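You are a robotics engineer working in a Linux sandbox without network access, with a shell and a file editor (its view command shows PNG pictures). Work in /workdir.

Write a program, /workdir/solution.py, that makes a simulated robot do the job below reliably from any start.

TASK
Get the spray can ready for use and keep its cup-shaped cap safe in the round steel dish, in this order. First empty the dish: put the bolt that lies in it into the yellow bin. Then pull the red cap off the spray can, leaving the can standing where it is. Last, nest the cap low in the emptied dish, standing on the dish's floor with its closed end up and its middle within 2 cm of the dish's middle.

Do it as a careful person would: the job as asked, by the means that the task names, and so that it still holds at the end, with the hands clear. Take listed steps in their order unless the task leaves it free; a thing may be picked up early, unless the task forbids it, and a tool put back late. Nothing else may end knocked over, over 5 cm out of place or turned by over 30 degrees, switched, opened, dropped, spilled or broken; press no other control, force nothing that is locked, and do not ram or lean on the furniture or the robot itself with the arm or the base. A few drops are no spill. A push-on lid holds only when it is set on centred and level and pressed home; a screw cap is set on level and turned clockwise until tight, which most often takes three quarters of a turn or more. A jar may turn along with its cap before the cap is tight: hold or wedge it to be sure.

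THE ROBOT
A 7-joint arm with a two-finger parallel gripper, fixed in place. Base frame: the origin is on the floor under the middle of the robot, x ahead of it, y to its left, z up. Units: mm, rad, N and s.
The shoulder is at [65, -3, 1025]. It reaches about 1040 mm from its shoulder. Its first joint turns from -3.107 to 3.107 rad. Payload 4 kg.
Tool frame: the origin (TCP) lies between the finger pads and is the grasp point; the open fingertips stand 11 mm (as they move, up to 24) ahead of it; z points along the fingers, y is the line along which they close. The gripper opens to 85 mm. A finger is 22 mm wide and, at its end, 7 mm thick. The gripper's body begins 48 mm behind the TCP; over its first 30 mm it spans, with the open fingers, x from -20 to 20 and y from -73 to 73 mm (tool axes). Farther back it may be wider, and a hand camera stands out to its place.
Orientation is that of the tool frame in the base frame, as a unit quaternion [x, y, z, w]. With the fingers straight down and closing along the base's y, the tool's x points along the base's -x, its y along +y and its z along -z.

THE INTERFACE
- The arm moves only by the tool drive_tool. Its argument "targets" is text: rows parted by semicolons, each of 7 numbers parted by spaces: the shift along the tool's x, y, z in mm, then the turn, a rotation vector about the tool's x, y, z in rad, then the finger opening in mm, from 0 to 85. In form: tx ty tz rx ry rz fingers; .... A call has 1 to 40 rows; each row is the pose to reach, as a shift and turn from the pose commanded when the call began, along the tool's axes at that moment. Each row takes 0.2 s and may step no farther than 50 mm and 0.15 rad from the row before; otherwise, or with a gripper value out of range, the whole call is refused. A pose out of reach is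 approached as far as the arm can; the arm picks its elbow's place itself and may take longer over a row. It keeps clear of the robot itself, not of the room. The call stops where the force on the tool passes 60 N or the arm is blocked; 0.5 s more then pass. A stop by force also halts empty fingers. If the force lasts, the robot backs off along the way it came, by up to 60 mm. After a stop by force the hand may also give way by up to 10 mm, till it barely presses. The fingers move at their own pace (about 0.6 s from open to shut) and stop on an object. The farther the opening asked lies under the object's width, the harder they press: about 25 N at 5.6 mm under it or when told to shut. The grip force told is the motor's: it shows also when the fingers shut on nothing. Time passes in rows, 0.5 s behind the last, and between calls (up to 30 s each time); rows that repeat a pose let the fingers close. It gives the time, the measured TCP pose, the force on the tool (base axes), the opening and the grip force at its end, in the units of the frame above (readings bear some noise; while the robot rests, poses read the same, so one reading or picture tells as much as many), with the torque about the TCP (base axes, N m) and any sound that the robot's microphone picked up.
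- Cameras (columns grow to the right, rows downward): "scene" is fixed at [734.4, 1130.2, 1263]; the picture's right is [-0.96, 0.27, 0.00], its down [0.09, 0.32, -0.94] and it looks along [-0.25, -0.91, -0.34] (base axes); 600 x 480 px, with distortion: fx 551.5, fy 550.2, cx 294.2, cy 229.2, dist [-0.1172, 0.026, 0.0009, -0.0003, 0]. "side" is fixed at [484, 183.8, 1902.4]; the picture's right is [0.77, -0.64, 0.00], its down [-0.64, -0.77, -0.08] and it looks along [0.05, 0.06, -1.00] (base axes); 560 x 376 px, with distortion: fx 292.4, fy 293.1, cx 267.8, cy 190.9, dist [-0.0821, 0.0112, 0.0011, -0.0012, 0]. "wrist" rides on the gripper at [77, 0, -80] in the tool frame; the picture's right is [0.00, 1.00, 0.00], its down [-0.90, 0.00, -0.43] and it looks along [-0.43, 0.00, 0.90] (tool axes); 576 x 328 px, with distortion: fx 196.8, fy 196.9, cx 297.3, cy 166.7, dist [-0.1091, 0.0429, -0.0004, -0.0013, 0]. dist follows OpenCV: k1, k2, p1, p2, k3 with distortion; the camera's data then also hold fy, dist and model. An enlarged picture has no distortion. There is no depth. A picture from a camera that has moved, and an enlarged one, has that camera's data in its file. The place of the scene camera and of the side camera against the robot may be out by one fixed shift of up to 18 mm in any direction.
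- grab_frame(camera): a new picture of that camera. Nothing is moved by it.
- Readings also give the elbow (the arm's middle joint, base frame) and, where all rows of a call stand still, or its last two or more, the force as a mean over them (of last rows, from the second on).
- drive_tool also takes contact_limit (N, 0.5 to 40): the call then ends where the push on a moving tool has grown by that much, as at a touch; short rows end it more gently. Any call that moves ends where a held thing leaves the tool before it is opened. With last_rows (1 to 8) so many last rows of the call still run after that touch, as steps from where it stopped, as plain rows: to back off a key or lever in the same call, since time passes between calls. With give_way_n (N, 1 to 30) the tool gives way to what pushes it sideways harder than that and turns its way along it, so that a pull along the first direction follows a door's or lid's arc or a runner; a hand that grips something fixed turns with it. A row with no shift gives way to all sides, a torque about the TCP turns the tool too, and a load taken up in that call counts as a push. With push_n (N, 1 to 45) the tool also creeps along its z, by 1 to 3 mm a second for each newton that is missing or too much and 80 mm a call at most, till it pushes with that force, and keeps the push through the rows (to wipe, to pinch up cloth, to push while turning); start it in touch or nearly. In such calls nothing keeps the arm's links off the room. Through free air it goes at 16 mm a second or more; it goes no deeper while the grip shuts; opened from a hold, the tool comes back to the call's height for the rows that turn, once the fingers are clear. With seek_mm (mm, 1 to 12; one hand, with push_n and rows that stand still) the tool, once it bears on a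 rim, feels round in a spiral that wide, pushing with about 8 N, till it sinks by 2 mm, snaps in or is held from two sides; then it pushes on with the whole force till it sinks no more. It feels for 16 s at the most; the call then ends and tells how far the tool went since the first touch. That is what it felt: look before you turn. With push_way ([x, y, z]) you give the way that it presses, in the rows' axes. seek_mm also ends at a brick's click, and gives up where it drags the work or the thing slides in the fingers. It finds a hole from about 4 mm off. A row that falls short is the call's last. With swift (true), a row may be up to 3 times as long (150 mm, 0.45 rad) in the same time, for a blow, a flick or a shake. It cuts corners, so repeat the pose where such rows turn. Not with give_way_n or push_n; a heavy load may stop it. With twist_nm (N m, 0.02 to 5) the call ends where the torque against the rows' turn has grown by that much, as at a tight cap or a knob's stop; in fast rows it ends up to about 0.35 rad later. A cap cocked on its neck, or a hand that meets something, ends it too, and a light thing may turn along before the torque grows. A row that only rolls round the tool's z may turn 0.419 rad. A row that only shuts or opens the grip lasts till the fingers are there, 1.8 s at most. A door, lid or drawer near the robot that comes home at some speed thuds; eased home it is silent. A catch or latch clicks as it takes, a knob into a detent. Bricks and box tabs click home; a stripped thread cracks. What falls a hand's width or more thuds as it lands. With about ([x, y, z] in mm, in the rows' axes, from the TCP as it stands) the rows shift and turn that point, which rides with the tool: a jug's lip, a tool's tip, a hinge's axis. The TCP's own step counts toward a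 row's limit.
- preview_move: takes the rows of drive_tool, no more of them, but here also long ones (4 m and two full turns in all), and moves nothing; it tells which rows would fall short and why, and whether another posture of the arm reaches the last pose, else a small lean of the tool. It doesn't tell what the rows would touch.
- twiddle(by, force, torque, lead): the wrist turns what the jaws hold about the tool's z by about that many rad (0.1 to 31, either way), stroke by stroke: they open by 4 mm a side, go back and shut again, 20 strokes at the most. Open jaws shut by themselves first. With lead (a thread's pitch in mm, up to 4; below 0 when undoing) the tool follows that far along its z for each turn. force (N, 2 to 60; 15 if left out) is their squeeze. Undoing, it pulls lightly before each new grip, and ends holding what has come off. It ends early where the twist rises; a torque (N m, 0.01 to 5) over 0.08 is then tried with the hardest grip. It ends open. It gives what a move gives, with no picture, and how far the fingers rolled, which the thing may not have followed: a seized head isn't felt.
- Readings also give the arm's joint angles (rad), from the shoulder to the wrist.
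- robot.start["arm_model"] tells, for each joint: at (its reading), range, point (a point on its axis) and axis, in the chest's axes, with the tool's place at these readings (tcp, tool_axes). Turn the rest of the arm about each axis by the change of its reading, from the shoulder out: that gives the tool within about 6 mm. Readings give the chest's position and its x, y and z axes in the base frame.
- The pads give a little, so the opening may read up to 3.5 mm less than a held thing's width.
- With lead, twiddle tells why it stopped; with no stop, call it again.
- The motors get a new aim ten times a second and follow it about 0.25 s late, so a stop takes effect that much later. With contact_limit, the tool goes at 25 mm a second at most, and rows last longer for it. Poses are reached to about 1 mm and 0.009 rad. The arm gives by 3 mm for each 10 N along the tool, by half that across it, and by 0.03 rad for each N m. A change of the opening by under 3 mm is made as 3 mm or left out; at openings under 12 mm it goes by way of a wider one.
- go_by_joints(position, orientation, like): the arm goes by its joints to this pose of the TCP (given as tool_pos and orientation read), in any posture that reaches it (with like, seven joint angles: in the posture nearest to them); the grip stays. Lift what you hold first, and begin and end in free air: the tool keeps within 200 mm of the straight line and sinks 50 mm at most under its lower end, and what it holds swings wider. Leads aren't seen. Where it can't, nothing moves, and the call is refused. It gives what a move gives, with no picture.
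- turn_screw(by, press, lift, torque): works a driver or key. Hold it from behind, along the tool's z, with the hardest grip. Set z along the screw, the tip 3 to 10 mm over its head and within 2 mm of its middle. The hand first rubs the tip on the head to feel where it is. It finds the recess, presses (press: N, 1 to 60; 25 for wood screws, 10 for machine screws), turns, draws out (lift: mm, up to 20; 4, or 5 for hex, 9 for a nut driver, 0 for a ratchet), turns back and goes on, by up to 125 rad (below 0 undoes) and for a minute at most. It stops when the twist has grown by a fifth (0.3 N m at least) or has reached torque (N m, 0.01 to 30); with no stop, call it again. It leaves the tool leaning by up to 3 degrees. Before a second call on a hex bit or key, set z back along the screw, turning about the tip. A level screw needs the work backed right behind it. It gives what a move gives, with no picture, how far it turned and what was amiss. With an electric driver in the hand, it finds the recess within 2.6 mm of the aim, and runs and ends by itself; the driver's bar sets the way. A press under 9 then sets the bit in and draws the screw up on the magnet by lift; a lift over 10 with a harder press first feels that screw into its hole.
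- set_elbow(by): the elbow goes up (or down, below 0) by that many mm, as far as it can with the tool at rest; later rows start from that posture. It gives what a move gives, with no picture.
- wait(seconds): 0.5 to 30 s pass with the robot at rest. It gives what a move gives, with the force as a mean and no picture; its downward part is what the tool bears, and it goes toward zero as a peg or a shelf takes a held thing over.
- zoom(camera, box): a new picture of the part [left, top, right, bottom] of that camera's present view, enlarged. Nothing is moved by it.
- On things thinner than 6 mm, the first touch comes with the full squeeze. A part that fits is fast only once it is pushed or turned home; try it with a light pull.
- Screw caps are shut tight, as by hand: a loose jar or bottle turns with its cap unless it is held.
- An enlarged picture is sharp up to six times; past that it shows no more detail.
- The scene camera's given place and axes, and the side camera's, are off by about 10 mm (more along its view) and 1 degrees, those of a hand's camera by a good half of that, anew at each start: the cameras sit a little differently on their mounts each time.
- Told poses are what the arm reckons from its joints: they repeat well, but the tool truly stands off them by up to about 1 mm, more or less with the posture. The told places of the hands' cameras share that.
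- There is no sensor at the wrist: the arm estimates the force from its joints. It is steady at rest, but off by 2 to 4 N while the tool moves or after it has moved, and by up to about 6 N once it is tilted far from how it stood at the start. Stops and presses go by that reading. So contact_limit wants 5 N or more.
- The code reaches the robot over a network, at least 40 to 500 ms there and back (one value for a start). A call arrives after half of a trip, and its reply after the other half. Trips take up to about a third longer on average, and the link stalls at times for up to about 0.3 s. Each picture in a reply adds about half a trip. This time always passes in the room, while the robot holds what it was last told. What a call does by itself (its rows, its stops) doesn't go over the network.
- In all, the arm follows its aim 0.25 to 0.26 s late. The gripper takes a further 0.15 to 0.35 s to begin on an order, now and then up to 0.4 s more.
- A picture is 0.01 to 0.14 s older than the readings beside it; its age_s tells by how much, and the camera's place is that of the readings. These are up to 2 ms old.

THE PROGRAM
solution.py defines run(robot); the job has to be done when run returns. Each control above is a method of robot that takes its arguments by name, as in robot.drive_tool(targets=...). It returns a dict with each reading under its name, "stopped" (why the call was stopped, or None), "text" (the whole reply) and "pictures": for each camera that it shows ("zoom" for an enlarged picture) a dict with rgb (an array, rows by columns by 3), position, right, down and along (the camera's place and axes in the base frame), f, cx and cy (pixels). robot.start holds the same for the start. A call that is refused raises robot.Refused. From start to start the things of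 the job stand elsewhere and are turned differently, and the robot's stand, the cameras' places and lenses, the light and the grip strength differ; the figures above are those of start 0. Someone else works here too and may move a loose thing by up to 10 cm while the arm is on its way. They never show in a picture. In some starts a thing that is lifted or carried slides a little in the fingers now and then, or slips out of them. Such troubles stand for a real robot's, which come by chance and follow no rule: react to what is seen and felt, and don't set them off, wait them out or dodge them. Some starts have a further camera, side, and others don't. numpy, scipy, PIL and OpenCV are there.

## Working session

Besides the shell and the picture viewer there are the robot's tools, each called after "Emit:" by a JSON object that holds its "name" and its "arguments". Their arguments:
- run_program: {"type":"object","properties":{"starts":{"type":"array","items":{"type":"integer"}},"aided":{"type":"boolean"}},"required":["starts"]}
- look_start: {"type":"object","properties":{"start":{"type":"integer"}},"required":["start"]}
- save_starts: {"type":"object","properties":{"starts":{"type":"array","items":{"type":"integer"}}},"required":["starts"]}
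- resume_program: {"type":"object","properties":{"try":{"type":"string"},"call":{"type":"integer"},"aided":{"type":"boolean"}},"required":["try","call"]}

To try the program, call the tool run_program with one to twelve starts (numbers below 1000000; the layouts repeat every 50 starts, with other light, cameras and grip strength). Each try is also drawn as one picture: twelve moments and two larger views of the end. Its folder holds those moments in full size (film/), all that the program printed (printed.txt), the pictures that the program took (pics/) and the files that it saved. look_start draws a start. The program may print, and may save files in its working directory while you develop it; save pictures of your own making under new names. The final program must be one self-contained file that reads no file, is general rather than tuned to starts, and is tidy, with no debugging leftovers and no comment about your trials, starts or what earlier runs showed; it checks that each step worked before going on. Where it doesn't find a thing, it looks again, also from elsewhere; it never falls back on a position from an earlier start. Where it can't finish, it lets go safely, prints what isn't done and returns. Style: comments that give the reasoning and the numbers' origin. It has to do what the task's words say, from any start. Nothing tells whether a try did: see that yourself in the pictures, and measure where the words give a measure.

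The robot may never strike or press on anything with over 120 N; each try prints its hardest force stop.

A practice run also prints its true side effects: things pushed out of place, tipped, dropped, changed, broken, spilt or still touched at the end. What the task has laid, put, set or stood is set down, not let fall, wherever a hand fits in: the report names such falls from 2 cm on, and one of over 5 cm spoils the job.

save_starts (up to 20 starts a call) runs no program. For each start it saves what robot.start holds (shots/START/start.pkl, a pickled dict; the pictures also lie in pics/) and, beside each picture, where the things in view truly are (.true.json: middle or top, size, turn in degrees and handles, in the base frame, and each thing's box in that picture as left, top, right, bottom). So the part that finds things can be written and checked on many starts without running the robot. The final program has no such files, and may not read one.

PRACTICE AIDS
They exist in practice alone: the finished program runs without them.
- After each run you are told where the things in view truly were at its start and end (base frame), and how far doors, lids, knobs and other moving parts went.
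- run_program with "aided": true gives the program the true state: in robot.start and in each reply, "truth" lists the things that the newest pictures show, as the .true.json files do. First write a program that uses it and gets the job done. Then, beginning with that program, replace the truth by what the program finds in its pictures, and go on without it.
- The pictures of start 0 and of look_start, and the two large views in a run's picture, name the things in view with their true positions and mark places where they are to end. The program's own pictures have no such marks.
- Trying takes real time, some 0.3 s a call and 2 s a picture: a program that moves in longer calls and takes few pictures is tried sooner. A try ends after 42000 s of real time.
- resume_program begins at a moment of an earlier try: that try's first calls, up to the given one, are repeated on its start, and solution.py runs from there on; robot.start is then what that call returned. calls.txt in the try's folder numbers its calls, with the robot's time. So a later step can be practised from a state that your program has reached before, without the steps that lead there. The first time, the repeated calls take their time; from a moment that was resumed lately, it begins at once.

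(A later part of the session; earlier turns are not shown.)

```bash
cd /workdir && ls && wc -l src/* && cat mk && head -c 6000 runs/065_start63/out.txt
```

```text
dev
e1.py
e2.py
e3.py
e4.py
e5.py
e6.py
e6h.py
e7.py
e7h.py
lib0.py
mk
mont.py
pics
runs
shots
sol_043.py
sol_064_dev.py
solution.py
src
src_v1
src_v2
src_v3
start0
summ.py
v
xp
  270 src/a_head.py
   88 src/b_view.py
  275 src/c_see.py
   13 src/c_truth.py
  605 src/d_job.py
   46 src/z_debug.py
 1297 total
#!/bin/bash
# mk see [final | "extra code"]
cd /workdir
if [ "$2" = final ]; then cat src/a_head.py src/b_view.py src/c_$1.py src/d_job.py | grep -vE '^ *note\(' > solution.py
else (cat src/a_head.py src/b_view.py src/c_$1.py src/d_job.py src/z_debug.py; echo -e "$2") > solution.py; fi
python -c "import ast;ast.parse(open('solution.py').read())"
1 6s swing/stand_over [ 442.   250.4 1158.7] F [-2.6  0.4  1.7] o 85.2 0.1 j [ 0.7  0.2 -0.   1.4  0.2  1.4 -0.7] l [626, 531, 933]/0 c [626, 531, 861]/0 
2 7s _follow/swing [ 442.   250.1 1158.8] F [-2.4  0.4  1.7] o 85.2 0.0 j [ 0.7  0.2 -0.   1.4  0.2  1.4 -0.7] l [626, 531, 933]/0 c [626, 531, 861]/0 
3 zoom survey
4 zoom survey
   NOTE bin [ 568.  -233.     1.9] 2.33 0.95
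   NOTE dish [541.5 196. ] 0.38
   NOTE capped [628.1 530.4   0. ] 0.69 0.96
5 12s swing/stand_over [ 486.8 -195.4 1079.3] F [-1.1 -0.9  0.4] o 85.2 0.1 j [-0.4  0.2 -0.   1.6 -0.   1.1  0. ] b [535, 200, 803]/0 
6 13s _follow/swing [ 485.3 -195.  1078.8] F [-1.2  1.2 -0.3] o 85.2 0.1 j [-0.4  0.2 -0.   1.6  0.   1.1  0. ] b [535, 200, 803]/0 
7 zoom locate_bin/empty_dish
   NOTE bin [ 559.8 -231.9   -1.2] 1.26 0.97
8 16s swing/stand_over [ 460.7  163.6 1049.5] F [-1.5  0.8  1.7] o 85.2 0.0 j [ 0.4  0.1 -0.   1.8  0.   1.   0. ] b [535, 200, 803]/0 
9 17s _follow/swing [ 460.6  163.6 1049.5] F [-1.1  0.5  1.7] o 85.2 0.1 j [ 0.4  0.1 -0.   1.8 -0.   1.   0. ] b [535, 200, 803]/0 
10 zoom locate_dish/search_bolt
   NOTE dish [538.5 200.5] 0.49
   NOTE bolt [540.1 200.5] 4.71 2.15
11 zoom sight_bolt/search_bolt
   NOTE bolt [540.1 199.7] 4.71 2.04
12 23s swing/hover [ 539.7  199.4 1041.6] F [-1.5  0.5  0.3] o 85.2 0.1 j [ 0.4  0.5 -0.   1.2  0.   1.4  1.2] b [535, 200, 803]/0 
13 24s _follow/swing [ 540.9  199.8 1040. ] F [-2.6  0.6  0.5] o 85.2 0.0 j [ 0.4  0.5 -0.   1.2  0.   1.4  1.2] b [535, 200, 803]/0 
14 25s _follow/hover [540.1 200.2 971.2] F [-1.3  1.   0.8] o 85.2 0.0 j [ 0.4  0.6 -0.   1.3  0.   1.2  1.2] b [535, 200, 803]/0 
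15 zoom sight_bolt/pick_bolt
   NOTE bolt [536.9 203.7] 4.71 1.96
16 28s _follow/pick_bolt [537.1 204.  955.4] F [-1.6  0.3 -0.9] o 34.5 0.0 j [ 0.4  0.6 -0.   1.4  0.   1.2  1.2] b [535, 200, 803]/0 
17 33s _follow/touch_down [536.3 204.  846.1] F [-1.7  1.  -0.6] o 34.5 0.1 j [ 0.4  0.7 -0.   1.5  0.   0.9  1.2] b [535, 200, 803]/0 
18 35s _follow/touch_down [537.5 203.9 817. ] F [-1.2  0.5  1.6] o 34.5 0.1 j [ 0.4  0.7 -0.   1.6  0.   0.8  1.1] b [535, 200, 803]/0 STOP stopped in row 8: the force on the tool changed by as much a
19 36s _follow/pick_bolt [537.9 203.9 819.3] F [-1.7  0.2  1.2] o 34.5 0.0 j [ 0.4  0.7 -0.   1.5  0.   0.9  1.1] b [535, 200, 803]/0 
20 38s _follow/fingers [537.9 203.9 819.2] F [-1.8  0.4  1.1] o 9.5 40.9 j [ 0.4  0.7 -0.   1.5  0.   0.9  1.1] b [537, 200, 803]/2 
21 39s _follow/pick_bolt [537.7 204.7 849.9] F [-2.4  0.4  0.3] o 9.5 41.2 j [ 0.4  0.7 -0.   1.5  0.   0.9  1.1] b [537, 201, 834]/2 
22 42s _follow/carry [ 568.  -251.2  949.7] F [-1.7  1.7  2. ] o 9.5 41.3 j [-0.5  0.7 -0.1  1.2  0.1  1.3  2.3] b [569, -255, 933]/2 
23 43s _follow/lay_bolt_in_bin [ 567.8 -250.7  950.1] F [-1.9  1.2  1.9] o 9.5 40.7 j [-0.5  0.7 -0.1  1.2  0.1  1.3  2.3] b [569, -255, 934]/2 
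24 zoom lay_bolt_in_bin/empty_dish
   NOTE bin_is_at 1.83
25 44s _follow/lay_bolt_in_bin [ 568.1 -250.3  915.3] F [-0.7  0.9  1.6] o 9.5 41.1 j [-0.5  0.7 -0.1  1.2  0.1  1.2  2.3] b [569, -255, 899]/1 
26 48s _follow/touch_down [ 568.1 -250.5  837. ] F [-1.9  1.1  0.1] o 9.5 40.9 j [-0.5  0.8 -0.1  1.3  0.1  1.   2.3] b [569, -255, 821]/1 
27 50s _follow/touch_down [ 567.8 -251.   808.8] F [-1.8  0.6  2. ] o 9.5 41.0 j [-0.5  0.8 -0.1  1.4  0.1  0.9  2.3] b [569, -255, 793]/0 STOP stopped in row 8: the force on the tool changed by as much a
28 51s _follow/lay_bolt_in_bin [ 569.1 -250.6  809.8] F [-1.9  0.6  0.2] o 9.5 41.0 j [-0.5  0.8 -0.1  1.4  0.1  0.9  2.3] b [570, -255, 794]/0 
29 53s _follow/fingers [ 569.5 -250.8  809.8] F [-2.2  0.5  0.2] o 21.2 0.1 j [-0.5  0.8 -0.1  1.4  0.1  0.9  2.3] b [570, -255, 793]/0 
30 55s _follow/lay_bolt_in_bin [ 570.9 -250.3  950.7] F [-1.7  0.6  0. ] o 21.2 0.1 j [-0.5  0.7 -0.1  1.2  0.1  1.3  2.3] b [570, -255, 793]/0 
31 56s _follow/rise [ 571.1 -250.4 1041.3] F [-2.2  0.1  1. ] o 21.2 0.0 j [-0.5  0.7 -0.1  0.9  0.1  1.5  2.3] b [570, -255, 793]/0 
32 64s swing/stand_over [ 492.5 -211.8 1050. ] F [-2.2  1.2  0. ] o 21.2 0.1 j [-0.5  0.2  0.   1.7  0.   1.   0. ] b [570, -255, 793]/0 
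33 65s _follow/swing [ 493.6 -211.6 1049.2] F [-2.2  1.5 -0.8] o 85.2 0.1 j [-0.5  0.2  0.   1.6 -0.   1.   0. ] b [570, -255, 793]/0 
34 zoom sight_bolt/search_bolt
   NOTE bolt [ 573. -258.] 4.97 2.35
35 zoom sight_bolt/search_bolt
   NOTE bolt [ 573. -258.] 4.97 2.33
36 70s swing/approach_cap [ 559.3  488.6 1036.9] F [-0.7  1.3 -0.4] o 85.2 0.0 j [ 0.9  0.5  0.   1.5  0.5  0.4 -0.7] l [626, 531, 933]/0 c [626, 531, 861]/0 
37 72s _follow/swing [ 558.7  488.2 1037.4] F [-1.4  1.6 -0.5] o 85.2 0.1 j [ 0.9  0.5  0.   1.5  0.6  0.4 -0.7] l [626, 531, 933]/0 c [626, 531, 861]/0 
38 zoom sight_cap/approach_cap
   NOTE capped [628.9 530.4   0.1] 0.25 0.98
39 73s _follow/approach_cap [596.1 509.9 984.1] F [-0.1  1.4  0.4] o 85.2 0.1 j [ 0.9  0.7  0.   1.4  0.6  0.3 -0.8] l [626, 531, 933]/0 c [626, 531, 861]/0 
40 zoom sight_cap/approach_cap
   NOTE capped [627.3 531.1  -0. ] 0.22 0.98
41 77s _follow/pry [617.3 524.2 922.1] F [-0.1  1.5  0.7] o 85.2 0.0 j [ 0.8  0.8  0.1  1.4  0.5  0.2 -0.8] l [626, 531, 933]/0 c [626, 531, 861]/0 
42 zoom sight_cap/pry
   NOTE capped [625.9 530.9   0. ] 0.22 0.98
43 78s _follow/pry [616.2 524.  922.7] F [-1.   1.1  1.5] o 85.2 0.1 j [ 0.8  0.8  0.1  1.4  0.5  0.2 -0.8] l [626, 531, 933]/0 c [626, 531, 861]/0 
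44 79s _follow/shift [615.1 523.9 922.2] F [-1.7  0.9  1.6] o 85.2 0.1 j [ 0.8  0.8  0.   1.4  0.5  0.2 -0.8] l [626, 531, 933]/0 c [626, 531, 861]/0 
45 86s _follow/pry [615.3 524.  922.2] F [-0.6  1.1  1. ] o 66.5 20.1 j [ 0.8  0.8  0.   1.4  0.5  0.2 -0.8] l [626, 532, 933]/0 c [626, 531, 861]/0 
46 87s _follow/shift [615.4 523.9 922.1] F [-2.  -0.5  6.2] o 66.5 20.3 j [ 0.8  0.8  0.   1.4  0.5  0.2 -0.8] l [626, 531, 933]/0 c [626, 531, 861]/0 
47 88s _follow/shift [615.6 524.2 922.2] F [-2.7 -1.   7.9] o 66.5 20.0 j [ 0.8  0.8  0.   1.4  0.5  0.2 -0.8] l [627, 532, 933]/0 c [627, 531, 861]/0 
48 90s _follow/shift [615.7 524.2
```

```bash
cd /workdir && cat src/a_head.py src/d_job.py
```

```text
"""Empty the steel dish into the yellow bin, uncap the spray can, nest the cap in the dish.

Lengths are in mm, angles in rad, forces in N; places are in the base frame.
"""
import itertools
from collections import namedtuple
from contextlib import suppress

import cv2
import numpy as np
from scipy import ndimage, optimize
from scipy.spatial.transform import Rotation

# The workplace and its things, as measured on them.
LEDGE = 780.0                           # top of the ledge on which everything stands
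LEDGE_HALF_WIDTH = 140.0                # the dish stands midway on it
DISH_RADIUS, DISH_RIM = 74.0, LEDGE + 42
DISH_FLOOR_RADIUS, DISH_FLOOR = 63.0, LEDGE + 14
BIN_HALF_LENGTH, BIN_HALF_WIDTH = 117.5, 75.0
BIN_RIM, BIN_FLOOR = LEDGE + 125, LEDGE + 3
BIN_DRAFT = 5.0                         # its walls are drawn in by so much toward the foot
BOLT_LENGTH, BOLT_SHANK = 58.0, 10.0
CAP_RADIUS, CAP_HEIGHT = 33.0, 46.0     # the cap is flush with the can
SEAM = LEDGE + 130                      # where the seated cap meets the can
CAN_TOP, NOZZLE_TOP = SEAM + CAP_HEIGHT, LEDGE + 161

# The arm, from its model: shoulder, upper arm, forearm, and wrist to TCP.
SHOULDER = np.array([60.0, 0.0, 1025.0])
UPPER_ARM, FOREARM, HAND_LENGTH = 420.8, 314.4, 310.0
TIP = 24.0                              # how far the nearly shut fingertips stand ahead of the TCP
STEP, TURN_STEP = 45.0, 0.14            # a little under what one row may do
HIGH = CAN_TOP + 85                     # a swing by the joints may sink 50 mm and still clears the can

CAP_HOLD = 28.0                         # height of the TCP over the carried cap's edge

UP = np.array([0.0, 0.0, 1.0])


class Failed(Exception):
    """The job cannot be carried on."""


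class Dropped(Exception):
    """The held thing has slipped out of the fingers."""


# ---------------------------------------------------------------- geometry

def turn(vector):
    return Rotation.from_rotvec(vector).as_matrix()


def rotvec(matrix):
    return Rotation.from_matrix(matrix).as_rotvec()


def heading(azimuth):
    return np.array([np.cos(azimuth), np.sin(azimuth), 0.0])


def at(place, z):
    return np.array([place[0], place[1], z], float)


def apart(a, b):
    """Horizontal distance between two places."""
    return float(np.hypot(a[0] - b[0], a[1] - b[1]))


def wrap(angle):
    return (angle + np.pi) % (2 * np.pi) - np.pi


def bearing(place):
    """Azimuth of a place as seen from the shoulder."""
    return float(np.arctan2(place[1] - SHOULDER[1], place[0] - SHOULDER[0]))


def hand(azimuth, tilt=0.0):
    """Tool axes with the fingers down, tilted toward the azimuth; the camera is on that side."""
    z = heading(azimuth) * np.sin(tilt) - UP * np.cos(tilt)
    x = heading(azimuth) * np.cos(tilt) + UP * np.sin(tilt)
    return np.column_stack([x, np.cross(z, x), z])


def leant(p, R, angle):
    """The tool axes R with the fingers tipped away from the shoulder, which eases the wrist."""
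    return turn(heading(bearing(p) - np.pi / 2) * angle) @ R


def between(a, b, share):
    """The pose that lies a share of the way from pose a to pose b."""
    return a[0] + (b[0] - a[0]) * share, a[1] @ turn(rotvec(a[1].T @ b[1]) * share)


def strides(a, b, step=STEP):
    """How many rows it takes from pose a to pose b."""
    return max(np.linalg.norm(b[0] - a[0]) / step, np.linalg.norm(rotvec(a[1].T @ b[1])) / TURN_STEP)


def posture(p, R):
    """Joint angles for a tool pose with the elbow straight up."""
    wrist = p - HAND_LENGTH * R[:, 2] - SHOULDER
    a, b, d = UPPER_ARM, FOREARM, np.linalg.norm(wrist)
    swivel = np.arctan2(wrist[1], wrist[0])
    lean = np.arccos(wrist[2] / d) - np.arccos(np.clip((a * a + d * d - b * b) / (2 * a * d), -1, 1))
    elbow = np.arccos(np.clip((d * d - a * a - b * b) / (2 * a * b), -1, 1))
    M = (turn(UP * swivel) @ turn([0, lean + elbow, 0])).T @ R @ turn(UP * np.pi)
    roll, bend, spin = np.arctan2(-M[1, 2], M[0, 2]), np.arccos(np.clip(M[2, 2], -1, 1)), np.arctan2(-M[2, 1], -M[2, 0])
    if abs(roll) > 2.2:                 # the same pose with the wrist bent the other way
        roll, bend, spin = wrap(roll + np.pi), -bend, wrap(spin + np.pi)
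    return [float(v) for v in (swivel, lean, 0.0, elbow, roll, bend, spin)]


def ease(p, R):
    """Margin (rad) of a pose from the joints' limits and from a straight elbow or wrist."""
    _, _, _, elbow, _, bend, spin = posture(p, R)
    return min(elbow - 0.45, 2.40 - elbow, abs(bend) - 0.2, 1.98 - abs(bend), 2.85 - abs(spin))


def in_reach(p, R):
    """The place p, drawn toward the shoulder as far as the arm's length asks."""
    wrist = p - HAND_LENGTH * R[:, 2] - SHOULDER
    out = np.hypot(wrist[0], wrist[1])
    excess = out - np.sqrt(max((UPPER_ARM + FOREARM - 30) ** 2 - wrist[2] ** 2, 0.0))
    return p - at(wrist, 0) / out * max(excess, 0.0)


def fingertip(opening):
    """How far the fingertips stand ahead of the TCP: they swing on an arc, from 24 shut to 11 open."""
    return TIP - 13 * (opening / 85) ** 2.8


def finger_depth(R, opening):
    """How far the lowest corner of the fingers lies under the TCP."""
    return np.abs(R[2]) @ [8, opening / 2 + 7, fingertip(opening)]


def hand_balls(p, R, opening):
    """Centres and radii of balls that cover fingers, knuckles, camera and wrist."""
    pad, tip = opening / 2, fingertip(opening)
    finger = [(x, pad + y, tip - back, r) for x in (-7, 7) for y, back, r in ((3.5, 4, 4), (4, 13, 5), (6.5, 25, 7), (8, 38, 9))]
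    finger += [(0, pad + 15, -40, 18), (0, 50, -75, 22), (60, 30, -157, 25)]
    body = [(85, 0, -105, 20), (-43, 0, -108, 20), (0, 0, -110, 40), (0, 0, -160, 45), (0, 0, -230, 45), (0, 0, -310, 55)]
    balls = np.vstack([finger, np.multiply(finger, [1, -1, 1, 1]), body])
    return p + balls[:, :3] @ R.T, balls[:, 3]


def room_beside(aside, top, centres, radii):
    """Least room between balls and a solid with that top, from whose wall they are so far aside."""
    over = centres[:, 2] - top
    return np.min(np.hypot(np.maximum(aside, 0), np.maximum(over, 0)) + np.minimum(np.maximum(aside, over), 0) - radii)


# ---------------------------------------------------------------- the arm

class Arm:
    """Moves in the base frame; keeps the last readings and the commanded pose."""

    def __init__(self, robot):
        self.robot = robot
        self.sounds = []
        self.grip = 85.0
        self.holding = False
        self._read(robot.start)
        self.aim = self.p, self.R

    def _read(self, reply):
        self.reply = reply
        self.p = np.array(reply["tool_pos"], float)
        self.R = Rotation.from_quat(reply["orientation"]).as_matrix()
        self.force = np.array(reply.get("mean force", reply["contact_force"]), float)
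        self.opening = reply["opening"]
        self.listen(reply)

    def listen(self, reply):
        self.sounds += [line for line in reply["text"].splitlines() if line.startswith("heard")]

    def follow(self, poses, grip=None, **options):
        """Drive through the poses, one row each. Returns why the call stopped, or None."""
        if grip is not None:
            self.grip = float(np.clip(grip, 0, 85))
        p0, R0 = self.aim
        rows = [" ".join("%.4f" % v for v in (*(R0.T @ (p - p0)), *rotvec(R0.T @ R), self.grip))
                for p, R in poses]
        self._read(self.robot.drive_tool(targets=";".join(rows), **options))
        stopped = self.reply["stopped"]
        if stopped and "row's line" in stopped:         # after a touch, the robot's aim stays on the way it was going
            way = poses[-1][0] - p0
            self.aim = between(self.aim, poses[-1], (self.p - p0) @ way / max(way @ way, 1.0))
        elif stopped or "out of reach" in self.reply["text"]:
            self.aim = self.p, self.R
        else:
            self.aim = poses[-1]
        return stopped

    def move(self, p=None, R=None, grip=None, step=STEP, hold=0, via=(), **options):
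        """Go straight to a pose, or by way of others. Returns True where a touch ended the move."""
        way = [*via, (self.aim[0] if p is None else np.array(p, float), self.aim[1] if R is None else R)]
        for _ in range(8):
            poses = []
            for start, goal in zip([self.aim] + way, way):
                rows = max(1, int(np.ceil(strides(start, goal, step))))
                poses += [between(start, goal, k / rows) for k in range(1, rows + 1)]
            poses += way[-1:] * hold
            stopped = self.follow(poses[:40], grip, **options)
            slid = bool(stopped) and "left the tool" in stopped
            if self.holding and (slid or not self.gripping()):
                self.follow([self.aim] * 3)
                if not self.gripping():
                    self.holding = False
                    raise Dropped
            if stopped and not slid:
                return True
            if not slid and len(poses) <= 40:
                break
            way = way[np.argmin([strides((self.p, self.R), pose) for pose in way]):]
        return False

    def go(self, p, R=None, **options):
        """A move through free air, which has to arrive."""
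        R = self.aim[1] if R is None else R
        if self.move(p, R, **options):
            raise Failed("the hand met something on its way")
        if strides((self.p, self.R), (p, R), 24) > 1 / 3:
            raise Failed("the arm does not reach the place")

    def swing(self, p, R, halvings=3):
        """Go by the joints into the elbow-up posture; straight moves let the elbow wander off."""
        try:
            self._read(self.robot.go_by_joints(
                position=[float(v) for v in p], like=posture(p, R),
                orientation=[float(v) for v in Rotation.from_matrix(R).as_quat()]))
            self.aim = self.p, self.R
        except self.robot.Refused:
            if halvings:                # the hand would stray too far in one sweep
                q, Q = between(self.aim, (p, R), 0.5)
                self.swing(in_reach(q, Q), Q, halvings - 1)
                self.swing(p, R, halvings - 1)
        if self.move(p, R):
            raise Failed("the hand met something on its way")

    def fingers(self, opening):
        """Set the fingers and give them time to get there."""
        self.holding = False
        self.follow([self.aim] * 4, opening)

    def gripping(self):
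        """Whether a thing stops the fingers. Their motor shows a force also when they shut on nothing."""
        return self.opening > 5 and (self.reply["grasp_force"] > 2 or self.opening > self.grip + 3)

    def take(self, width):
        """Grip a thing of about that width. Asking for 10 mm less presses fully, and should
        the thing slip, the fingers have little way left in which to fling it."""
        self.fingers(max(width - 10, 0))
        self.holding = self.gripping() and self.opening < width + 12
        return self.holding

    def touch_down(self, expected, back=UP):
        """Sink toward a place, from the way back, till something is felt; return how far over it that was.

        The force reads up to 4 N off in motion, so a touch well above the place is tried twice.
        """
        for _ in range(2):
            if self.aim[0][2] < expected[2] + 35 or not self.move(expected + 30 * back, contact_limit=10):
                self.move(expected - 16 * back, step=5, contact_limit=6)
            if self.p[2] < expected[2] + 6:
                break
        return self.p[2] - expected[2]

# ---------------------------------------------------------------- the job

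class Job:
    """The three steps, and what is known of where the things stand."""

    def __init__(self, robot):
        self.robot, self.arm = robot, Arm(robot)
        self.lens = robot.start["pictures"]["wrist"]
        self.camera = self.arm.R.T @ (np.array(self.lens["position"]) - self.arm.p)
        self.camera_axes = self.arm.R.T @ np.column_stack([self.lens[k] for k in ("right", "down", "along")])
        self.mount, self.cast = np.zeros(6), np.ones(3)
        self.dish = self.bin = self.can = None      # the can is known by its top, with or without the cap
        self.misses = []                            # tool axes of the grasps that have missed the bolt
        self.unseen = 0                             # how often it did not show from the hand's place over it
        self.bolt_in_bin = self.cap_is_off = self.cap_nested = False

    # -- looking

    def look(self, point=None, radius=0.0):
        """A picture of all that the hand camera sees, or of the ball round a point."""
        arm, lens = self.arm, self.lens
        size = np.array(lens["rgb"].shape[1::-1], float)
        middle, half = size / 2, size / 2
        if point is not None:
            d = (arm.R.T @ (point - arm.p) - self.camera - self.mount[:3]) @ self.camera_axes
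            u = d[:2] / max(d[2], 30.0)
            u = u * (1 + lens["dist"][0] * min(u @ u, 1.0))
            half = np.full(2, np.clip(lens["f"] * radius / max(d[2], 30.0), 28, size[1] / 2))
            middle = np.clip(lens["f"] * u + [lens["cx"], lens["cy"]], half, size - half)
        reply = self.robot.zoom(camera="wrist", box=[int(v) for v in (*(middle - half), *(middle + half))])
        arm.listen(reply)
        return View(reply["pictures"]["zoom"], arm.p, arm.R, arm.opening, self.mount, self.cast)

    def stand_over(self, place, distance, azimuth=None, slant=0.0):
        """Swing the hand to where it sees that place on the ledge from above, clear of the fingers."""
        R = hand(bearing(place) if azimuth is None else azimuth, 0.3 + slant)
        sight = np.array([-np.sin(0.2), 0.0, np.cos(0.2)])      # in the picture's upper half
        p = at(place, LEDGE) - R @ (sight * distance + self.camera)
        self.rise()
        self.arm.swing(in_reach(at(p, max(p[2], HIGH)), R), R)

    def places_to_search(self, first, ends, spacing):
        """That place, then places on and behind the ledge between the two ends, nearest first."""
        ys = np.arange(min(ends), max(ends) + spacing, spacing)
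        places = [at((self.dish[0] + x, y), LEDGE) for x in (-50, spacing - 50) for y in ys]
        return [at(first, LEDGE)] + sorted(places, key=lambda place: apart(place, first))

    def survey(self):
        """Find dish, bin and can along the ledge, looking from one place after the other."""
        dish = box = can = None
        for y in (250, -50, 500, 100, 350, -200, 650):
            middle = np.array([540.0, y])           # the ledge runs across before the robot
            self.stand_over(middle, 480, 0.0)
            view = self.look()
            if not self.mount.any():
                mount = find_mount(view)
                if mount is None:
                    continue
                self.mount, self.cast = mount, find_cast(view)
                view = self.look()
            box = box or find_bin(view)
            if dish is None:
                dish = find_dish(view, middle, 300, 0.31)
            if can is None:
< truncated lines 335-580 >
        back = R[:, 2] / R[2, 2]        # along the fingers, so that the tips keep off a wall till the last
        arm.go(in_reach(at(p + 30 * back, CAN_TOP), R), R, grip=opening, hold=2)
        if arm.touch_down(p, back) < 6:
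            arm.move(arm.p + UP * (1.5 + finger_depth(R, width) - finger_depth(R, opening)))
            if arm.take(width):
                arm.go(arm.aim[0] + 30 * back, step=15)
                self.misses = []
                return True
            arm.fingers(opening)
        self.misses.append(R)
        arm.move(at(p + 30 * back, max(arm.p[2], p[2] + 30)))
        return False

    def bin_pose(self, z):
        """Tool pose in the bin: the fingers close across it, and the camera has its length to itself."""
        def plan(azimuth, lean):
            p = at(self.bin.place, z) - 20 * heading(azimuth)
            R = leant(p, hand(azimuth), lean)
            margin = min(ease(at(p, BIN_FLOOR + TIP), R), ease(at(p, BIN_RIM + 45), R), 0.05)
            return 10 * margin - 3 * lean + self.way_merit(self.arm.aim, (p, R)), p, R

        options = itertools.product((self.bin.azimuth, self.bin.azimuth + np.pi), (0, 0.04, 0.08, 0.12))
        return max(itertools.starmap(plan, options), key=lambda option: option[0])[1:]

    def lay_bolt_in_bin(self, hang):
        """The bolt hangs that far under the fingertips. What turning the way leaves over is done above the bin."""
        arm, above = self.arm, BIN_RIM + 45 + hang
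        p, R = self.bin_pose(above)
        R = between(arm.aim, (p, R), strides(arm.aim, (p, arm.aim[1])) / strides(arm.aim, (p, R)))[1]
        self.carry(p, R, 30 + hang, DISH_RIM + TIP + 12 + hang)
        for _ in range(4):
            arm.go(*self.bin_pose(above))
            if bin_is_at(self.look(), self.bin):
                arm.go(*self.bin_pose(BIN_RIM + 10))
                if arm.touch_down(at(arm.aim[0], BIN_FLOOR + TIP)) < 25 + hang:        # a bolt held aslant touches first
                    arm.move(arm.p + UP)
                    arm.fingers(arm.opening + 12)
                    arm.go(at(arm.p, above))
                    return
                arm.go(at(arm.p, above))
            self.locate_bin()
        raise Failed("the hand did not get down into the bin")

    # -- step 2: the cap off the can

    def cap_hand(self):
        """Tool axes for the cap: 45 degrees of tilt, or more where the can stands far out."""
        def merit(option):
            R = hand(bearing(self.can) + option[0], option[1])
            margin = min(ease(at(self.can, z) - back * R[:, 2], R) for z, back in ((SEAM + 5, 20), (SEAM + 75, 0), (SEAM + 35, 70)))
            return 10 * min(margin, 0.08) - 0.2 * abs(option[0] + 0.01) - abs(option[1] - 0.78)

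        swing, tilt = max(((s, t) for s in np.arange(-1.5, 1.51, 0.1) for t in np.arange(0.7, 1.1, 0.04)), key=merit)
        return hand(bearing(self.can) + swing, tilt)

    def sight_cap(self, span):
        """Measure the cap on the can from close by. False if it is not within that span."""
        seen = find_capped_can(self.look(at(self.can, CAN_TOP - 10), 55), self.can, span)
        if seen is not None:
            self.can = seen
        return seen is not None

    def approach_cap(self):
        """Bring the open fingers just over the cap, looking on the way. Returns the tool axes."""
        arm = self.arm
        for _ in range(4):
            R = self.cap_hand()
            self.rise()
            arm.grip = 85.0
            arm.swing(in_reach(at(self.can, SEAM + 45) - 115 * R[:, 2], R), R)
            if self.sight_cap(20):
                arm.go(at(self.can, SEAM + 35) - 55 * R[:, 2])
                if self.sight_cap(12):
                    return R
            if not self.locate_can():
                break
        raise Failed("the cap was not found on the can")

    def cap_is_loose(self):
        """The cap pops as it comes off its seat, and snaps if it goes back on."""
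        heard = " ".join(self.arm.sounds)
        return heard.rfind("pop") > heard.rfind("snap")

    def pry(self, R, way, grip):
        """Pop the cap off its seat with one hand, and leave it loose on the can.

        A straight pull would lift the can, which weighs under 4 N. So the hand is rolled till one pad
        reaches 3 mm under the seam and the other ends over it. It then presses down and rolls on: the
        low pad keeps the can on the ledge, while the high one pulls the cap up.
        """
        arm, side = self.arm, R[:, 1]
        ahead = np.cross(UP, side)
        frame = np.column_stack([ahead, side, UP])
        corner = np.array([11, 0, fingertip(2 * CAP_RADIUS)])       # of the pads: forward, at their end
        past, rolled = 8.0, 0.08        # with that corner less far past the can's axis, the can may squirt out
        height = SEAM - 3 + CAP_RADIUS * rolled - past * R[2, 0] / R[2, 2]
        u = np.array([past, 0, 0, 0, way * rolled])     # the corner's place ahead, aside and up; pitch; roll

        def pose(u):
            Q = turn(side * u[3] + ahead * u[4]) @ R
            return at(self.can, height) + frame @ u[:3] - Q @ corner, Q

        def measured():
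            r = rotvec(arm.R @ R.T)
            return np.array([*((arm.p + arm.R @ corner - at(self.can, height)) @ frame), r @ side, r @ ahead])

        def shift(change, rows, hold):
            nonlocal u
            if arm.follow([pose(u + change * min(1, k / rows)) for k in range(1, rows + hold + 1)]):
                arm.follow([pose(u + change)] * 3)
            u = u + change

        def correction():
            """Undoes most of what the arm has given way by, and makes up the press at 1.7 N a millimetre."""
            gave = measured() - rest
            return np.array([-0.6 * gave[0], -0.7 * gave[1], (arm.force[2] - pressed) / 1.7, -0.6 * gave[3], 0])

        if arm.move(*pose(u), contact_limit=8) or not self.sight_cap(6):
            return
        arm.move(*pose(u), hold=1)
        shift(0.8 * (u - measured()), 1, 2)
        arm.move(grip=grip, hold=4)
        if arm.reply["grasp_force"] < 18:
            arm.move(grip=grip - 4, hold=3)
        gripped, rest = u, measured()
        pressed = arm.force[2] + 0.42 * arm.reply["grasp_force"]    # a pad slides at 0.65 of the grip
        for _ in range(3):
            if arm.force[2] < pressed - 1.5:
                shift(correction(), 1, 2)
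        for roll, aside in ((0.12, 2), (0.06, 0)):      # the first roll bends the arm 2 mm aside
            shift(correction() + [0, -way * aside, 15 * roll, 0, way * roll], round(roll / 0.02), 0)
            risen = (measured() - rest)[2]
            if self.cap_is_loose() or arm.opening < 2 * CAP_RADIUS - 6 or risen < -6:
                break
        # Opened under load, the pads would drag the cap home; opened higher up, they would drop it askew.
        shift(gripped + [0, 0, max(risen, 0) + 1 if self.cap_is_loose() else risen, 0, 0] - u, 4, 1)
        arm.move(grip=74, hold=2)
        arm.move(grip=85, hold=2)

    def lift_cap(self, R):
        """Take the loose cap by its wall and lift it clear. False if the can would come along."""
        arm = self.arm
        self.sight_cap(25)
        grasp = at(self.can, SEAM + CAP_HOLD) - 3 * np.cross(UP, R[:, 1])
        arm.move(grasp, R, hold=1)
        if arm.take(2 * CAP_RADIUS):
            unloaded = arm.force[2]
            arm.move(grasp + 12 * UP, hold=3)
            if self.cap_is_loose() and arm.force[2] - unloaded > -3:
                self.cap_is_off, self.can = True, at(self.can, NOZZLE_TOP)
                arm.go(grasp + (NOZZLE_TOP - SEAM + 15) * UP, step=12)
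                return True
            arm.move(grasp, step=5)
        arm.fingers(85)
        return False

    def uncap(self):
        """Ends with the cap in the hand, over the can."""
        for attempt in range(6):
            R = self.approach_cap()
            if not self.cap_is_loose():
                self.pry(R, (-1) ** attempt, max(61 - 3 * attempt, 55))
            if self.cap_is_loose() and self.lift_cap(R):
                return
            self.arm.go(at(self.can, SEAM + 30) - 80 * R[:, 2], R)
        raise Failed("the cap did not come off")

    # -- step 3: the cap into the dish

    def dish_hand(self, start, R, height):
        """The tool axes R, turned about the vertical to suit the dish and the way there; with their merit."""
        def plan(angle):
            low = at(self.dish, DISH_FLOOR + height), turn(UP * angle) @ R
            return self.merit(*low, 82) + self.way_merit(start, (low[0] + 50 * UP, low[1])), low[1]

        return max(map(plan, np.arange(-12, 12) * np.pi / 12), key=lambda option: option[0])

    def nest_cap(self):
        """Carry the cap from the can to the dish, making sure on arrival that the dish is still there."""
        arm, over_rim = self.arm, DISH_RIM + CAP_HOLD + 22
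        for _ in range(3):
            R = self.dish_hand(arm.aim, arm.aim[1], CAP_HOLD)[1]
            for back in (0, 90):        # the cap hides the dish if that has been moved toward the hand
                self.carry(at(self.dish, over_rim) - back * np.cross(UP, R[:, 1]), R, 45, over_rim)
                seen = find_dish(self.look(), self.dish, 120, 0.17 if back == 0 else 0.25)
                if seen is not None:
                    self.dish = seen
                    if self.set_in_dish(R, CAP_HOLD, 45):
                        return
                    break
        raise Failed("the cap did not get down into the dish")

    def search_cap(self, around):
        """Find the cap that is off the can, and which way its closed end faces."""
        for place in self.places_to_search(around, (self.dish[1] - 250, self.can[1] + 200), 250):
            self.stand_over(place, 450)
            cap = find_fallen_cap(self.look(), place, 260, self.floor_at)
            if cap:
                self.stand_over(cap.place, 370)
                view = self.look(cap.place, 70)
                cap = find_fallen_cap(view, cap.place, 40, self.floor_at)
            if cap:
                axis = cap.axis
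                if axis[2] == 0:        # on its side: look aslant at the end that faces the robot
                    axis = -axis * np.sign(axis @ heading(bearing(cap.place)))
                    self.stand_over(cap.place, 450, np.arctan2(-axis[1], -axis[0]), 0.5)
                    view = self.look(cap.place, 60)
                return Fallen(cap.place, -axis if is_hollow(view, cap.place, axis) else axis)
        raise Failed("the cap was not found")

    def cap_grasps(self, cap):
        """Ways to take the loose cap, best first: merit, tool pose, and tool axes to set it down with.

        Tipping the hand by a right angle about the pads turns the cap from its back onto its side,
        or from there upright. These tilts keep both the camera and the palm off the ledge.
        """
        tilts = [(t, t) for t in (0, 0.35, 0.7, 0.95)] + [(-0.65, np.pi / 2 - 0.65), (np.pi / 2 - 0.65, -0.65)]
        azimuths = np.arange(24) * np.pi / 12 if cap.axis[2] else np.arctan2(cap.axis[1], cap.axis[0]) + np.array([0, np.pi])
        options = []
        for azimuth, (first, last), higher in itertools.product(azimuths, tilts, (4, 13)):
            p, R, final = cap.place + higher * UP, hand(azimuth, first), hand(azimuth, last)
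            upright = (final @ R.T @ cap.axis)[2]
            cost = 0.1 * abs(first) + 0.04 * higher + 0.03 * abs(wrap(azimuth - bearing(p)))
            options.append((self.merit(p, R, 82) + 1.5 * (upright - 1) - cost, p, R, final))
        return sorted(options, key=lambda option: -option[0])

    def fetch_cap(self, cap):
        """Bring a fallen or ill-placed cap to the dish's middle, and as near to upright as one grasp can."""
        arm, plans = self.arm, []
        for merit, p, R, final in self.cap_grasps(cap)[:6]:
            for angle in np.arange(-12, 12) * np.pi / 12:
                Q = turn(UP * angle) @ final
                axis = np.round(Q @ R.T @ cap.axis, 6)
                laid = Fallen(at(self.dish, DISH_FLOOR + (CAP_HEIGHT / 2 if axis[2] else CAP_RADIUS)), axis)
                low = laid.place + Q @ R.T @ (p - cap.place)
                total = merit + self.merit(low, Q, 82) + self.way_merit((p + 50 * UP, R), (low + 50 * UP, Q))
                if not axis[2]:         # on its side, it should lie handy for the next grasp
                    total += 0.5 * self.cap_grasps(laid)[0][0]
                plans.append((total, p, R, Q, low[2] - DISH_FLOOR))
        _, p, R, Q, height = max(plans, key=lambda plan: plan[0])
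        self.hover(in_reach(at(p, CAN_TOP + 30), R), R)
        arm.move(at(p, p[2] + 60), grip=82, contact_limit=10)
        if apart(arm.p, p) < 5:
            arm.move(p, contact_limit=6)
        if arm.p[2] < p[2] + 10 and arm.take(2 * CAP_RADIUS):
            if not self.set_in_dish(Q, height, 45):
                raise Failed("the cap did not get down into the dish")
        else:
            arm.fingers(85)

    def keep_cap(self):
        """Steps 2 and 3. After each go, the can and the cap are looked at, and what is amiss is put right."""
        capped, around = not self.cap_is_off, self.dish
        for _ in range(14):
            try:
                if capped:
                    self.uncap()
                    self.nest_cap()
                    around = self.dish
                self.rise()
                self.arm.grip = 85.0
                capped = self.locate_can()
                self.cap_is_off = not capped
                if capped:
                    continue
                self.locate_dish()
                cap = self.search_cap(around)
                if cap.axis[2] > 0 and apart(cap.place, self.dish) < 13:       # 20 asked, less the measuring error
                    self.cap_nested = True
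                    return
                self.fetch_cap(cap)
                around = self.arm.p
            except Dropped:
                capped, around = False, self.arm.p
        raise Failed("the cap could not be nested in the dish")


def run(robot):
    """After a surprise the robot lets go, looks at everything afresh and goes on, a few times at most."""
    job, troubles = Job(robot), []
    while len(troubles) < 5 and len(set(troubles)) > len(troubles) - 2:
        try:
            job.survey()
            if not job.bolt_in_bin:
                job.empty_dish()
            job.keep_cap()
            print("Done: the bolt lies in the bin, the can stands open, and the cap is nested in the dish.")
            return
        except (Failed, robot.Refused) as trouble:
            print("Trouble:", trouble)
            troubles.append(str(trouble))
            job.let_go()
    steps = (("the bolt is not in the bin", job.bolt_in_bin), ("the cap is not off the can", job.cap_is_off),
             ("the cap is not nested in the dish", job.cap_nested))
    print("Not done:", "; ".join(step for step, done in steps if not done))
```

```bash
cd /workdir && sed -n 60,315p src/d_job.py
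```

```text
                view = self.look()
            box = box or find_bin(view)
            if dish is None:
                dish = find_dish(view, middle, 300, 0.31)
            if can is None:
                can = self.can if self.cap_is_off else find_capped_can(view, middle, 600)
            if box and dish is not None and can is not None:
                self.dish, self.bin, self.can = dish, box, can
                return
        raise Failed("dish, bin and can were not all found")

    def locate_bin(self):
        """Measure the bin from straight above: a view from aside may cut off a part of it."""
        for distance, azimuth in ((400, None), (480, 0.0)):
            self.stand_over(self.bin.place, distance, azimuth)
            seen = find_bin(self.look())
            if seen:
                self.bin = seen
                return
        raise Failed("the bin was not found again")

    def locate_dish(self):
        """Measure the dish from above, and return the picture."""
        for distance, azimuth in ((370, None), (480, 0.0)):
            self.stand_over(self.dish, distance, azimuth)
            view = self.look(self.dish, 0.35 * distance)
            seen = find_dish(view, self.dish, 120, 0.31)
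            if seen is not None:
                self.dish = seen
                return view
        raise Failed("the dish was not found again")

    def locate_can(self):
        """Look at the can from above. True if it bears its cap, False if it stands bare."""
        for distance, azimuth in ((430, None), (480, 0.0)):
            self.stand_over(self.can, distance, azimuth)
            view = self.look(self.can, 0.3 * distance)
            for find in (find_capped_can, find_bare_can):
                seen = find(view, self.can, 120)
                if seen is not None:
                    self.can = seen
                    return find is find_capped_can
        raise Failed("the can was not found standing")

    # -- planning

    def over_bin(self, points):
        """Horizontal distance of points from the bin's outline, below zero inside it."""
        d = np.asarray(points)[..., :2] - self.bin.place[:2]
        along, across = heading(self.bin.azimuth)[:2], heading(self.bin.azimuth + np.pi / 2)[:2]
        a, b = np.abs(d @ along) - BIN_HALF_LENGTH, np.abs(d @ across) - BIN_HALF_WIDTH
        return np.hypot(np.maximum(a, 0), np.maximum(b, 0)) + np.minimum(np.maximum(a, b), 0)

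    def floor_at(self, place):
        if apart(place, self.dish) < DISH_FLOOR_RADIUS - 6:     # farther out, a bolt lies under the dish's edge
            return DISH_FLOOR
        return BIN_FLOOR if self.over_bin(place) < -BIN_DRAFT else LEDGE

    def clearance(self, p, R, opening, load=0.0):
        """Room between the hand, with a load of that radius, and the bin and the can."""
        centres, radii = hand_balls(p, R, opening)
        centres, radii = np.vstack([centres, p + 0.2 * load * UP]), np.append(radii, load)
        from_bin = self.over_bin(centres) + np.interp(centres[:, 2], (LEDGE, BIN_RIM), (BIN_DRAFT, 0))
        from_can = np.linalg.norm(centres[:, :2] - self.can[:2], axis=1) - CAP_RADIUS
        return min(room_beside(from_bin, BIN_RIM, centres, radii), room_beside(from_can, self.can[2], centres, radii))

    def dish_clearance(self, p, R, opening):
        """Room between the hand and the dish's sloping wall; to a hand outside, the dish is solid."""
        centres, radii = hand_balls(p, R, opening)
        out = np.linalg.norm(centres[:, :2] - self.dish[:2], axis=1)
        if apart(p, self.dish) > DISH_FLOOR_RADIUS:
            wall = np.interp(centres[:, 2], (DISH_FLOOR, DISH_RIM), (DISH_FLOOR_RADIUS + 3, DISH_RADIUS))
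            return room_beside(out - wall, DISH_RIM, centres, radii)
        d, wall = np.column_stack([out - DISH_FLOOR_RADIUS, centres[:, 2] - DISH_FLOOR]), np.array([10, DISH_RIM - DISH_FLOOR - 1])
        return np.min(np.linalg.norm(d - np.clip(d @ wall / (wall @ wall), 0, 1)[:, None] * wall, axis=1) - radii)

    def merit(self, p, R, opening):
        """How well a low pose suits: zero where nothing stands in its way, else below; far below if it collides."""
        room, room_at_dish = self.clearance(p, R, opening), self.dish_clearance(p, R, opening)
        return (30 * min(ease(p, R) - 0.05, ease(p + 60 * UP, R) - 0.05, 0)
                + min(room - 15, 0) / 8 + min(room_at_dish - 3, 0) / 8 + min(room - 3, room_at_dish - 1, 0) / 2)

    @staticmethod
    def way_merit(start, goal):
        """Likewise for the way between two poses, of which the one with least turning is best."""
        margin = min(ease(*between(start, goal, share)) for share in np.linspace(0.1, 0.9, 9))
        return 10 * min(margin + 0.1, 0) - 0.1 * np.linalg.norm(rotvec(start[1].T @ goal[1]))

    # -- moving

    def rise(self):
        """Straight up from among the things, and on to the height for swings."""
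        p, R = self.arm.aim
        if p[2] < HIGH - 1:
            Q = max((leant(p, R, angle) for angle in (0, 0.2, 0.4, 0.6)),
                    key=lambda Q: min(ease(in_reach(at(p, HIGH), Q), Q), 0))
            self.arm.go(in_reach(at(p, HIGH), Q), Q, via=[(in_reach(at(p, BIN_RIM), R), R)] if p[2] < BIN_RIM - 20 else [])

    def hover(self, p, R):
        """Bring the open hand to a pose above the things."""
        self.rise()
        self.arm.grip = 85.0
        self.arm.swing(in_reach(at(p, HIGH), R), R)
        self.arm.go(p)

    def carry(self, p, R, load, lowest):
        """Take the load to a pose in one brisk sweep. As it may slip, it goes no higher than bin and can ask."""
        arm = self.arm
        count = int(5 * strides(arm.aim, (p, R))) + 2
        level = [between(arm.aim, (p, R), share) for share in np.linspace(0, 1, count)]
        heights = np.array([next((z for z in np.arange(lowest, HIGH, 5) if self.clearance(at(q, z), Q, arm.opening, load) > 15), HIGH)
                            for q, Q in level])
        heights[[0, -1]] = np.maximum(heights[[0, -1]], (arm.aim[0][2], p[2]))
        climbs = np.abs(np.arange(count) - np.arange(count)[:, None]) * max(apart(arm.aim[0], p) / count, 5)
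        path = [(at(q, z), Q) for (q, Q), z in zip(level, np.max(heights - climbs, axis=1))]
        way = [path[0]]
        for pose, following in zip(path, path[1:]):
            if strides(way[-1], following) > 1:
                way.append(pose)
        arm.go(*path[-1], via=way)

    def set_in_dish(self, R, height, load):
        """Set the held thing down in the dish's middle, with the TCP that high over its floor."""
        arm, over_rim = self.arm, DISH_RIM + height + 22
        self.carry(at(self.dish, over_rim), R, load, over_rim)
        over = arm.touch_down(at(self.dish, DISH_FLOOR + height))
        if over > 18:                   # the rim stands 28 over the floor
            arm.go(at(arm.p, over_rim + 5))
            return False
        arm.move(arm.p + UP)
        arm.fingers(min(arm.opening + 16, 85))
        arm.go(arm.aim[0] + 60 * UP)
        return True

    def let_go(self):
        """Set a held thing down, in the dish or else where it is, and take the open hand up out of the way."""
        arm = self.arm
        with suppress(Failed, Dropped):
            if arm.holding:
                self.set_in_dish(self.dish_hand(arm.aim, arm.aim[1], CAP_HOLD)[1], CAP_HOLD, 45)
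        with suppress(Dropped):
            if arm.holding:
                arm.touch_down(at(arm.p, LEDGE + 25))
        arm.fingers(min(arm.opening + 16, 85))
        arm.move(in_reach(at(arm.p, max(arm.p[2], HIGH)), arm.R))
        arm.fingers(85)

    # -- step 1: the bolt

    def empty_dish(self):
        self.locate_bin()
        around = self.dish
        for _ in range(15):
            bolt = self.search_bolt(around)
            if self.floor_at(bolt.place if bolt else around) == BIN_FLOOR:      # the bin's corners can hide it
                self.bolt_in_bin = True
                return
            bolt = bolt or self.search_rim()
            try:
                around = bolt.place
                if self.pick_bolt(bolt):
                    if self.arm.opening < BOLT_LENGTH / 2:
                        self.lay_bolt_in_bin(DISH_RIM - LEDGE if bolt.place[2] == DISH_RIM else 0)
                    else:               # held by its ends, the hand is too wide for the bin
                        R = self.dish_hand(self.arm.aim, self.arm.R, TIP)[1]
                        if not self.set_in_dish(R, finger_depth(R, BOLT_LENGTH), 30):
                            raise Failed("the bolt did not get down into the dish")
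                    around = self.arm.p
            except Dropped:
                around = self.arm.p
        raise Failed("the bolt could not be brought into the bin")

    def sight_bolt(self, place, radius, span, least, view=None):
        """The bolt within a span round the place, from a picture of that radius."""
        floor = self.floor_at(place)
        view = view or self.look(at(place, floor), radius)
        dish_wall, other_walls = wall_masks(view, self.dish, self.bin, self.can)
        return find_bolt(view, place, span, floor, dish_wall | other_walls, least)

    def search_bolt(self, around):
        """Look where the bolt should be, then in dish and bin, round both, and all along the ledge."""
        self.rise()
        self.arm.grip = 85.0
        edge = self.dish[0] - LEDGE_HALF_WIDTH
        beside = ([self.bin.place + 170 * heading(self.bin.azimuth + a) for a in np.arange(4) * np.pi / 2]
                  + [self.dish + 180 * heading(a) for a in np.arange(6) * np.pi / 3])     # these see under the rims
        beside = sorted((place for place in beside if place[0] > edge), key=lambda place: apart(place, around))
        first, *others = self.places_to_search(around, (self.bin.place[1] - 150, self.dish[1] + 150), 170)
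        for place in (first, self.dish, self.bin.place, *beside, *others):
            if apart(place, self.dish) < 60:
                view = self.locate_dish()
                bolt = self.sight_bolt(self.dish, 130, 130, BOLT_LIKELY, view)
            else:
                self.stand_over(place, 370)
                bolt = self.sight_bolt(place, 130, 130, BOLT_LIKELY)
            if bolt is None or bolt.place[0] < edge - 10:
                continue
            # Only a close picture tells it for sure from cracks and other parts.
            least = BOLT_LIKELY if self.floor_at(bolt.place) == BIN_FLOOR else BOLT_SURE
            sure = self.sight_bolt(bolt.place, 60, 20, least)
            if sure is None and apart(bolt.place, place) > 50:
                self.stand_over(bolt.place, 370)
                sure = self.sight_bolt(bolt.place, 60, 20, least)
            if sure:
                return sure
        return None

    def search_rim(self):
        """A bolt that lies flat nowhere may lean on the dish."""
        view = self.locate_dish()
        bolt = find_leaning_bolt(view, self.dish, wall_masks(view, self.dish, self.bin, self.can)[1])
        if bolt is None or len(self.misses) > 3:
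            raise Failed("the bolt was not found")
        return bolt

    def bolt_grasp(self, bolt):
        """Tool pose, opening and the width to be held.

        Best is upright across the shank. Near walls the hand may lean, use the edge of its pads, or
        stand askew: closing pads turn the bolt between them, or from 70 degrees on hold it by its ends.
        """
        def plan(skew, spare, tilt, roll, edge):
            sin, cos = abs(np.sin(skew)), abs(np.cos(skew))
            by_ends = cos < 0.35
            width = BOLT_LENGTH if by_ends else BOLT_SHANK
            opening = min((width + 6 if by_ends else (22 * sin + width) / cos) + spare, 78)     # a pad is 22 wide
            R = hand(bolt.azimuth + skew, tilt) @ turn([roll, 0, 0])
            lowest = R @ [edge * np.sign(tilt) - 12 * tilt, 0, fingertip(opening) - 5]  # the part of the pads that grips
            p = at(bolt.place - lowest, bolt.place[2] + finger_depth(R, opening))
            cost = ((1.2 + cos if by_ends else 1.5 * sin) + 0.02 * (24 - spare) + abs(tilt) + 0.08 * edge
                    + abs(roll) * (opening + width) / 7 + 0.03 * abs(wrap(bolt.azimuth + skew - bearing(p)))
                    + sum(np.linalg.norm(R - Q) < 0.3 for Q in self.misses))
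            return self.merit(p, R, opening) - cost, p, R, opening, width

        options = itertools.product(np.arange(24) * np.pi / 12, (24, 12), np.linspace(-0.6, 0.6, 9), (0, 0.18, -0.18), (0, 8))
        return max(itertools.starmap(plan, options), key=lambda option: option[0])[1:]

    def pick_bolt(self, bolt):
        """Look once more from close by, feel for the floor and grip. False if it has to be sought anew."""
        arm = self.arm
        p, R, opening, width = self.bolt_grasp(bolt)
        if self.merit(p, R, opening) < -8:      # about 10 mm of collision
            raise Failed("the bolt lies where the hand cannot take it")
        self.hover(in_reach(at(p, CAN_TOP + 15), R), R)
        seen = self.sight_bolt(bolt.place, 70, 15, BOLT_LIKELY) if bolt.place[2] < DISH_RIM else bolt
        if seen is None or abs(np.sin(seen.azimuth - bolt.azimuth)) > 0.3:
            self.unseen += 1
            if self.unseen % 2:         # moved, or hidden by a wall: if it is found anew, go by that
                return False
            seen = bolt
        p, R = p + seen.place - bolt.place, turn(UP * wrap(2 * (seen.azimuth - bolt.azimuth)) / 2) @ R
        back = R[:, 2] / R[2, 2]        # along the fingers, so that the tips keep off a wall till the last
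        arm.go(in_reach(at(p + 30 * back, CAN_TOP), R), R, grip=opening, hold=2)
        if arm.touch_down(p, back) < 6:
            arm.move(arm.p + UP * (1.5 + finger_depth(R, width) - finger_depth(R, opening)))
            if arm.take(width):
```

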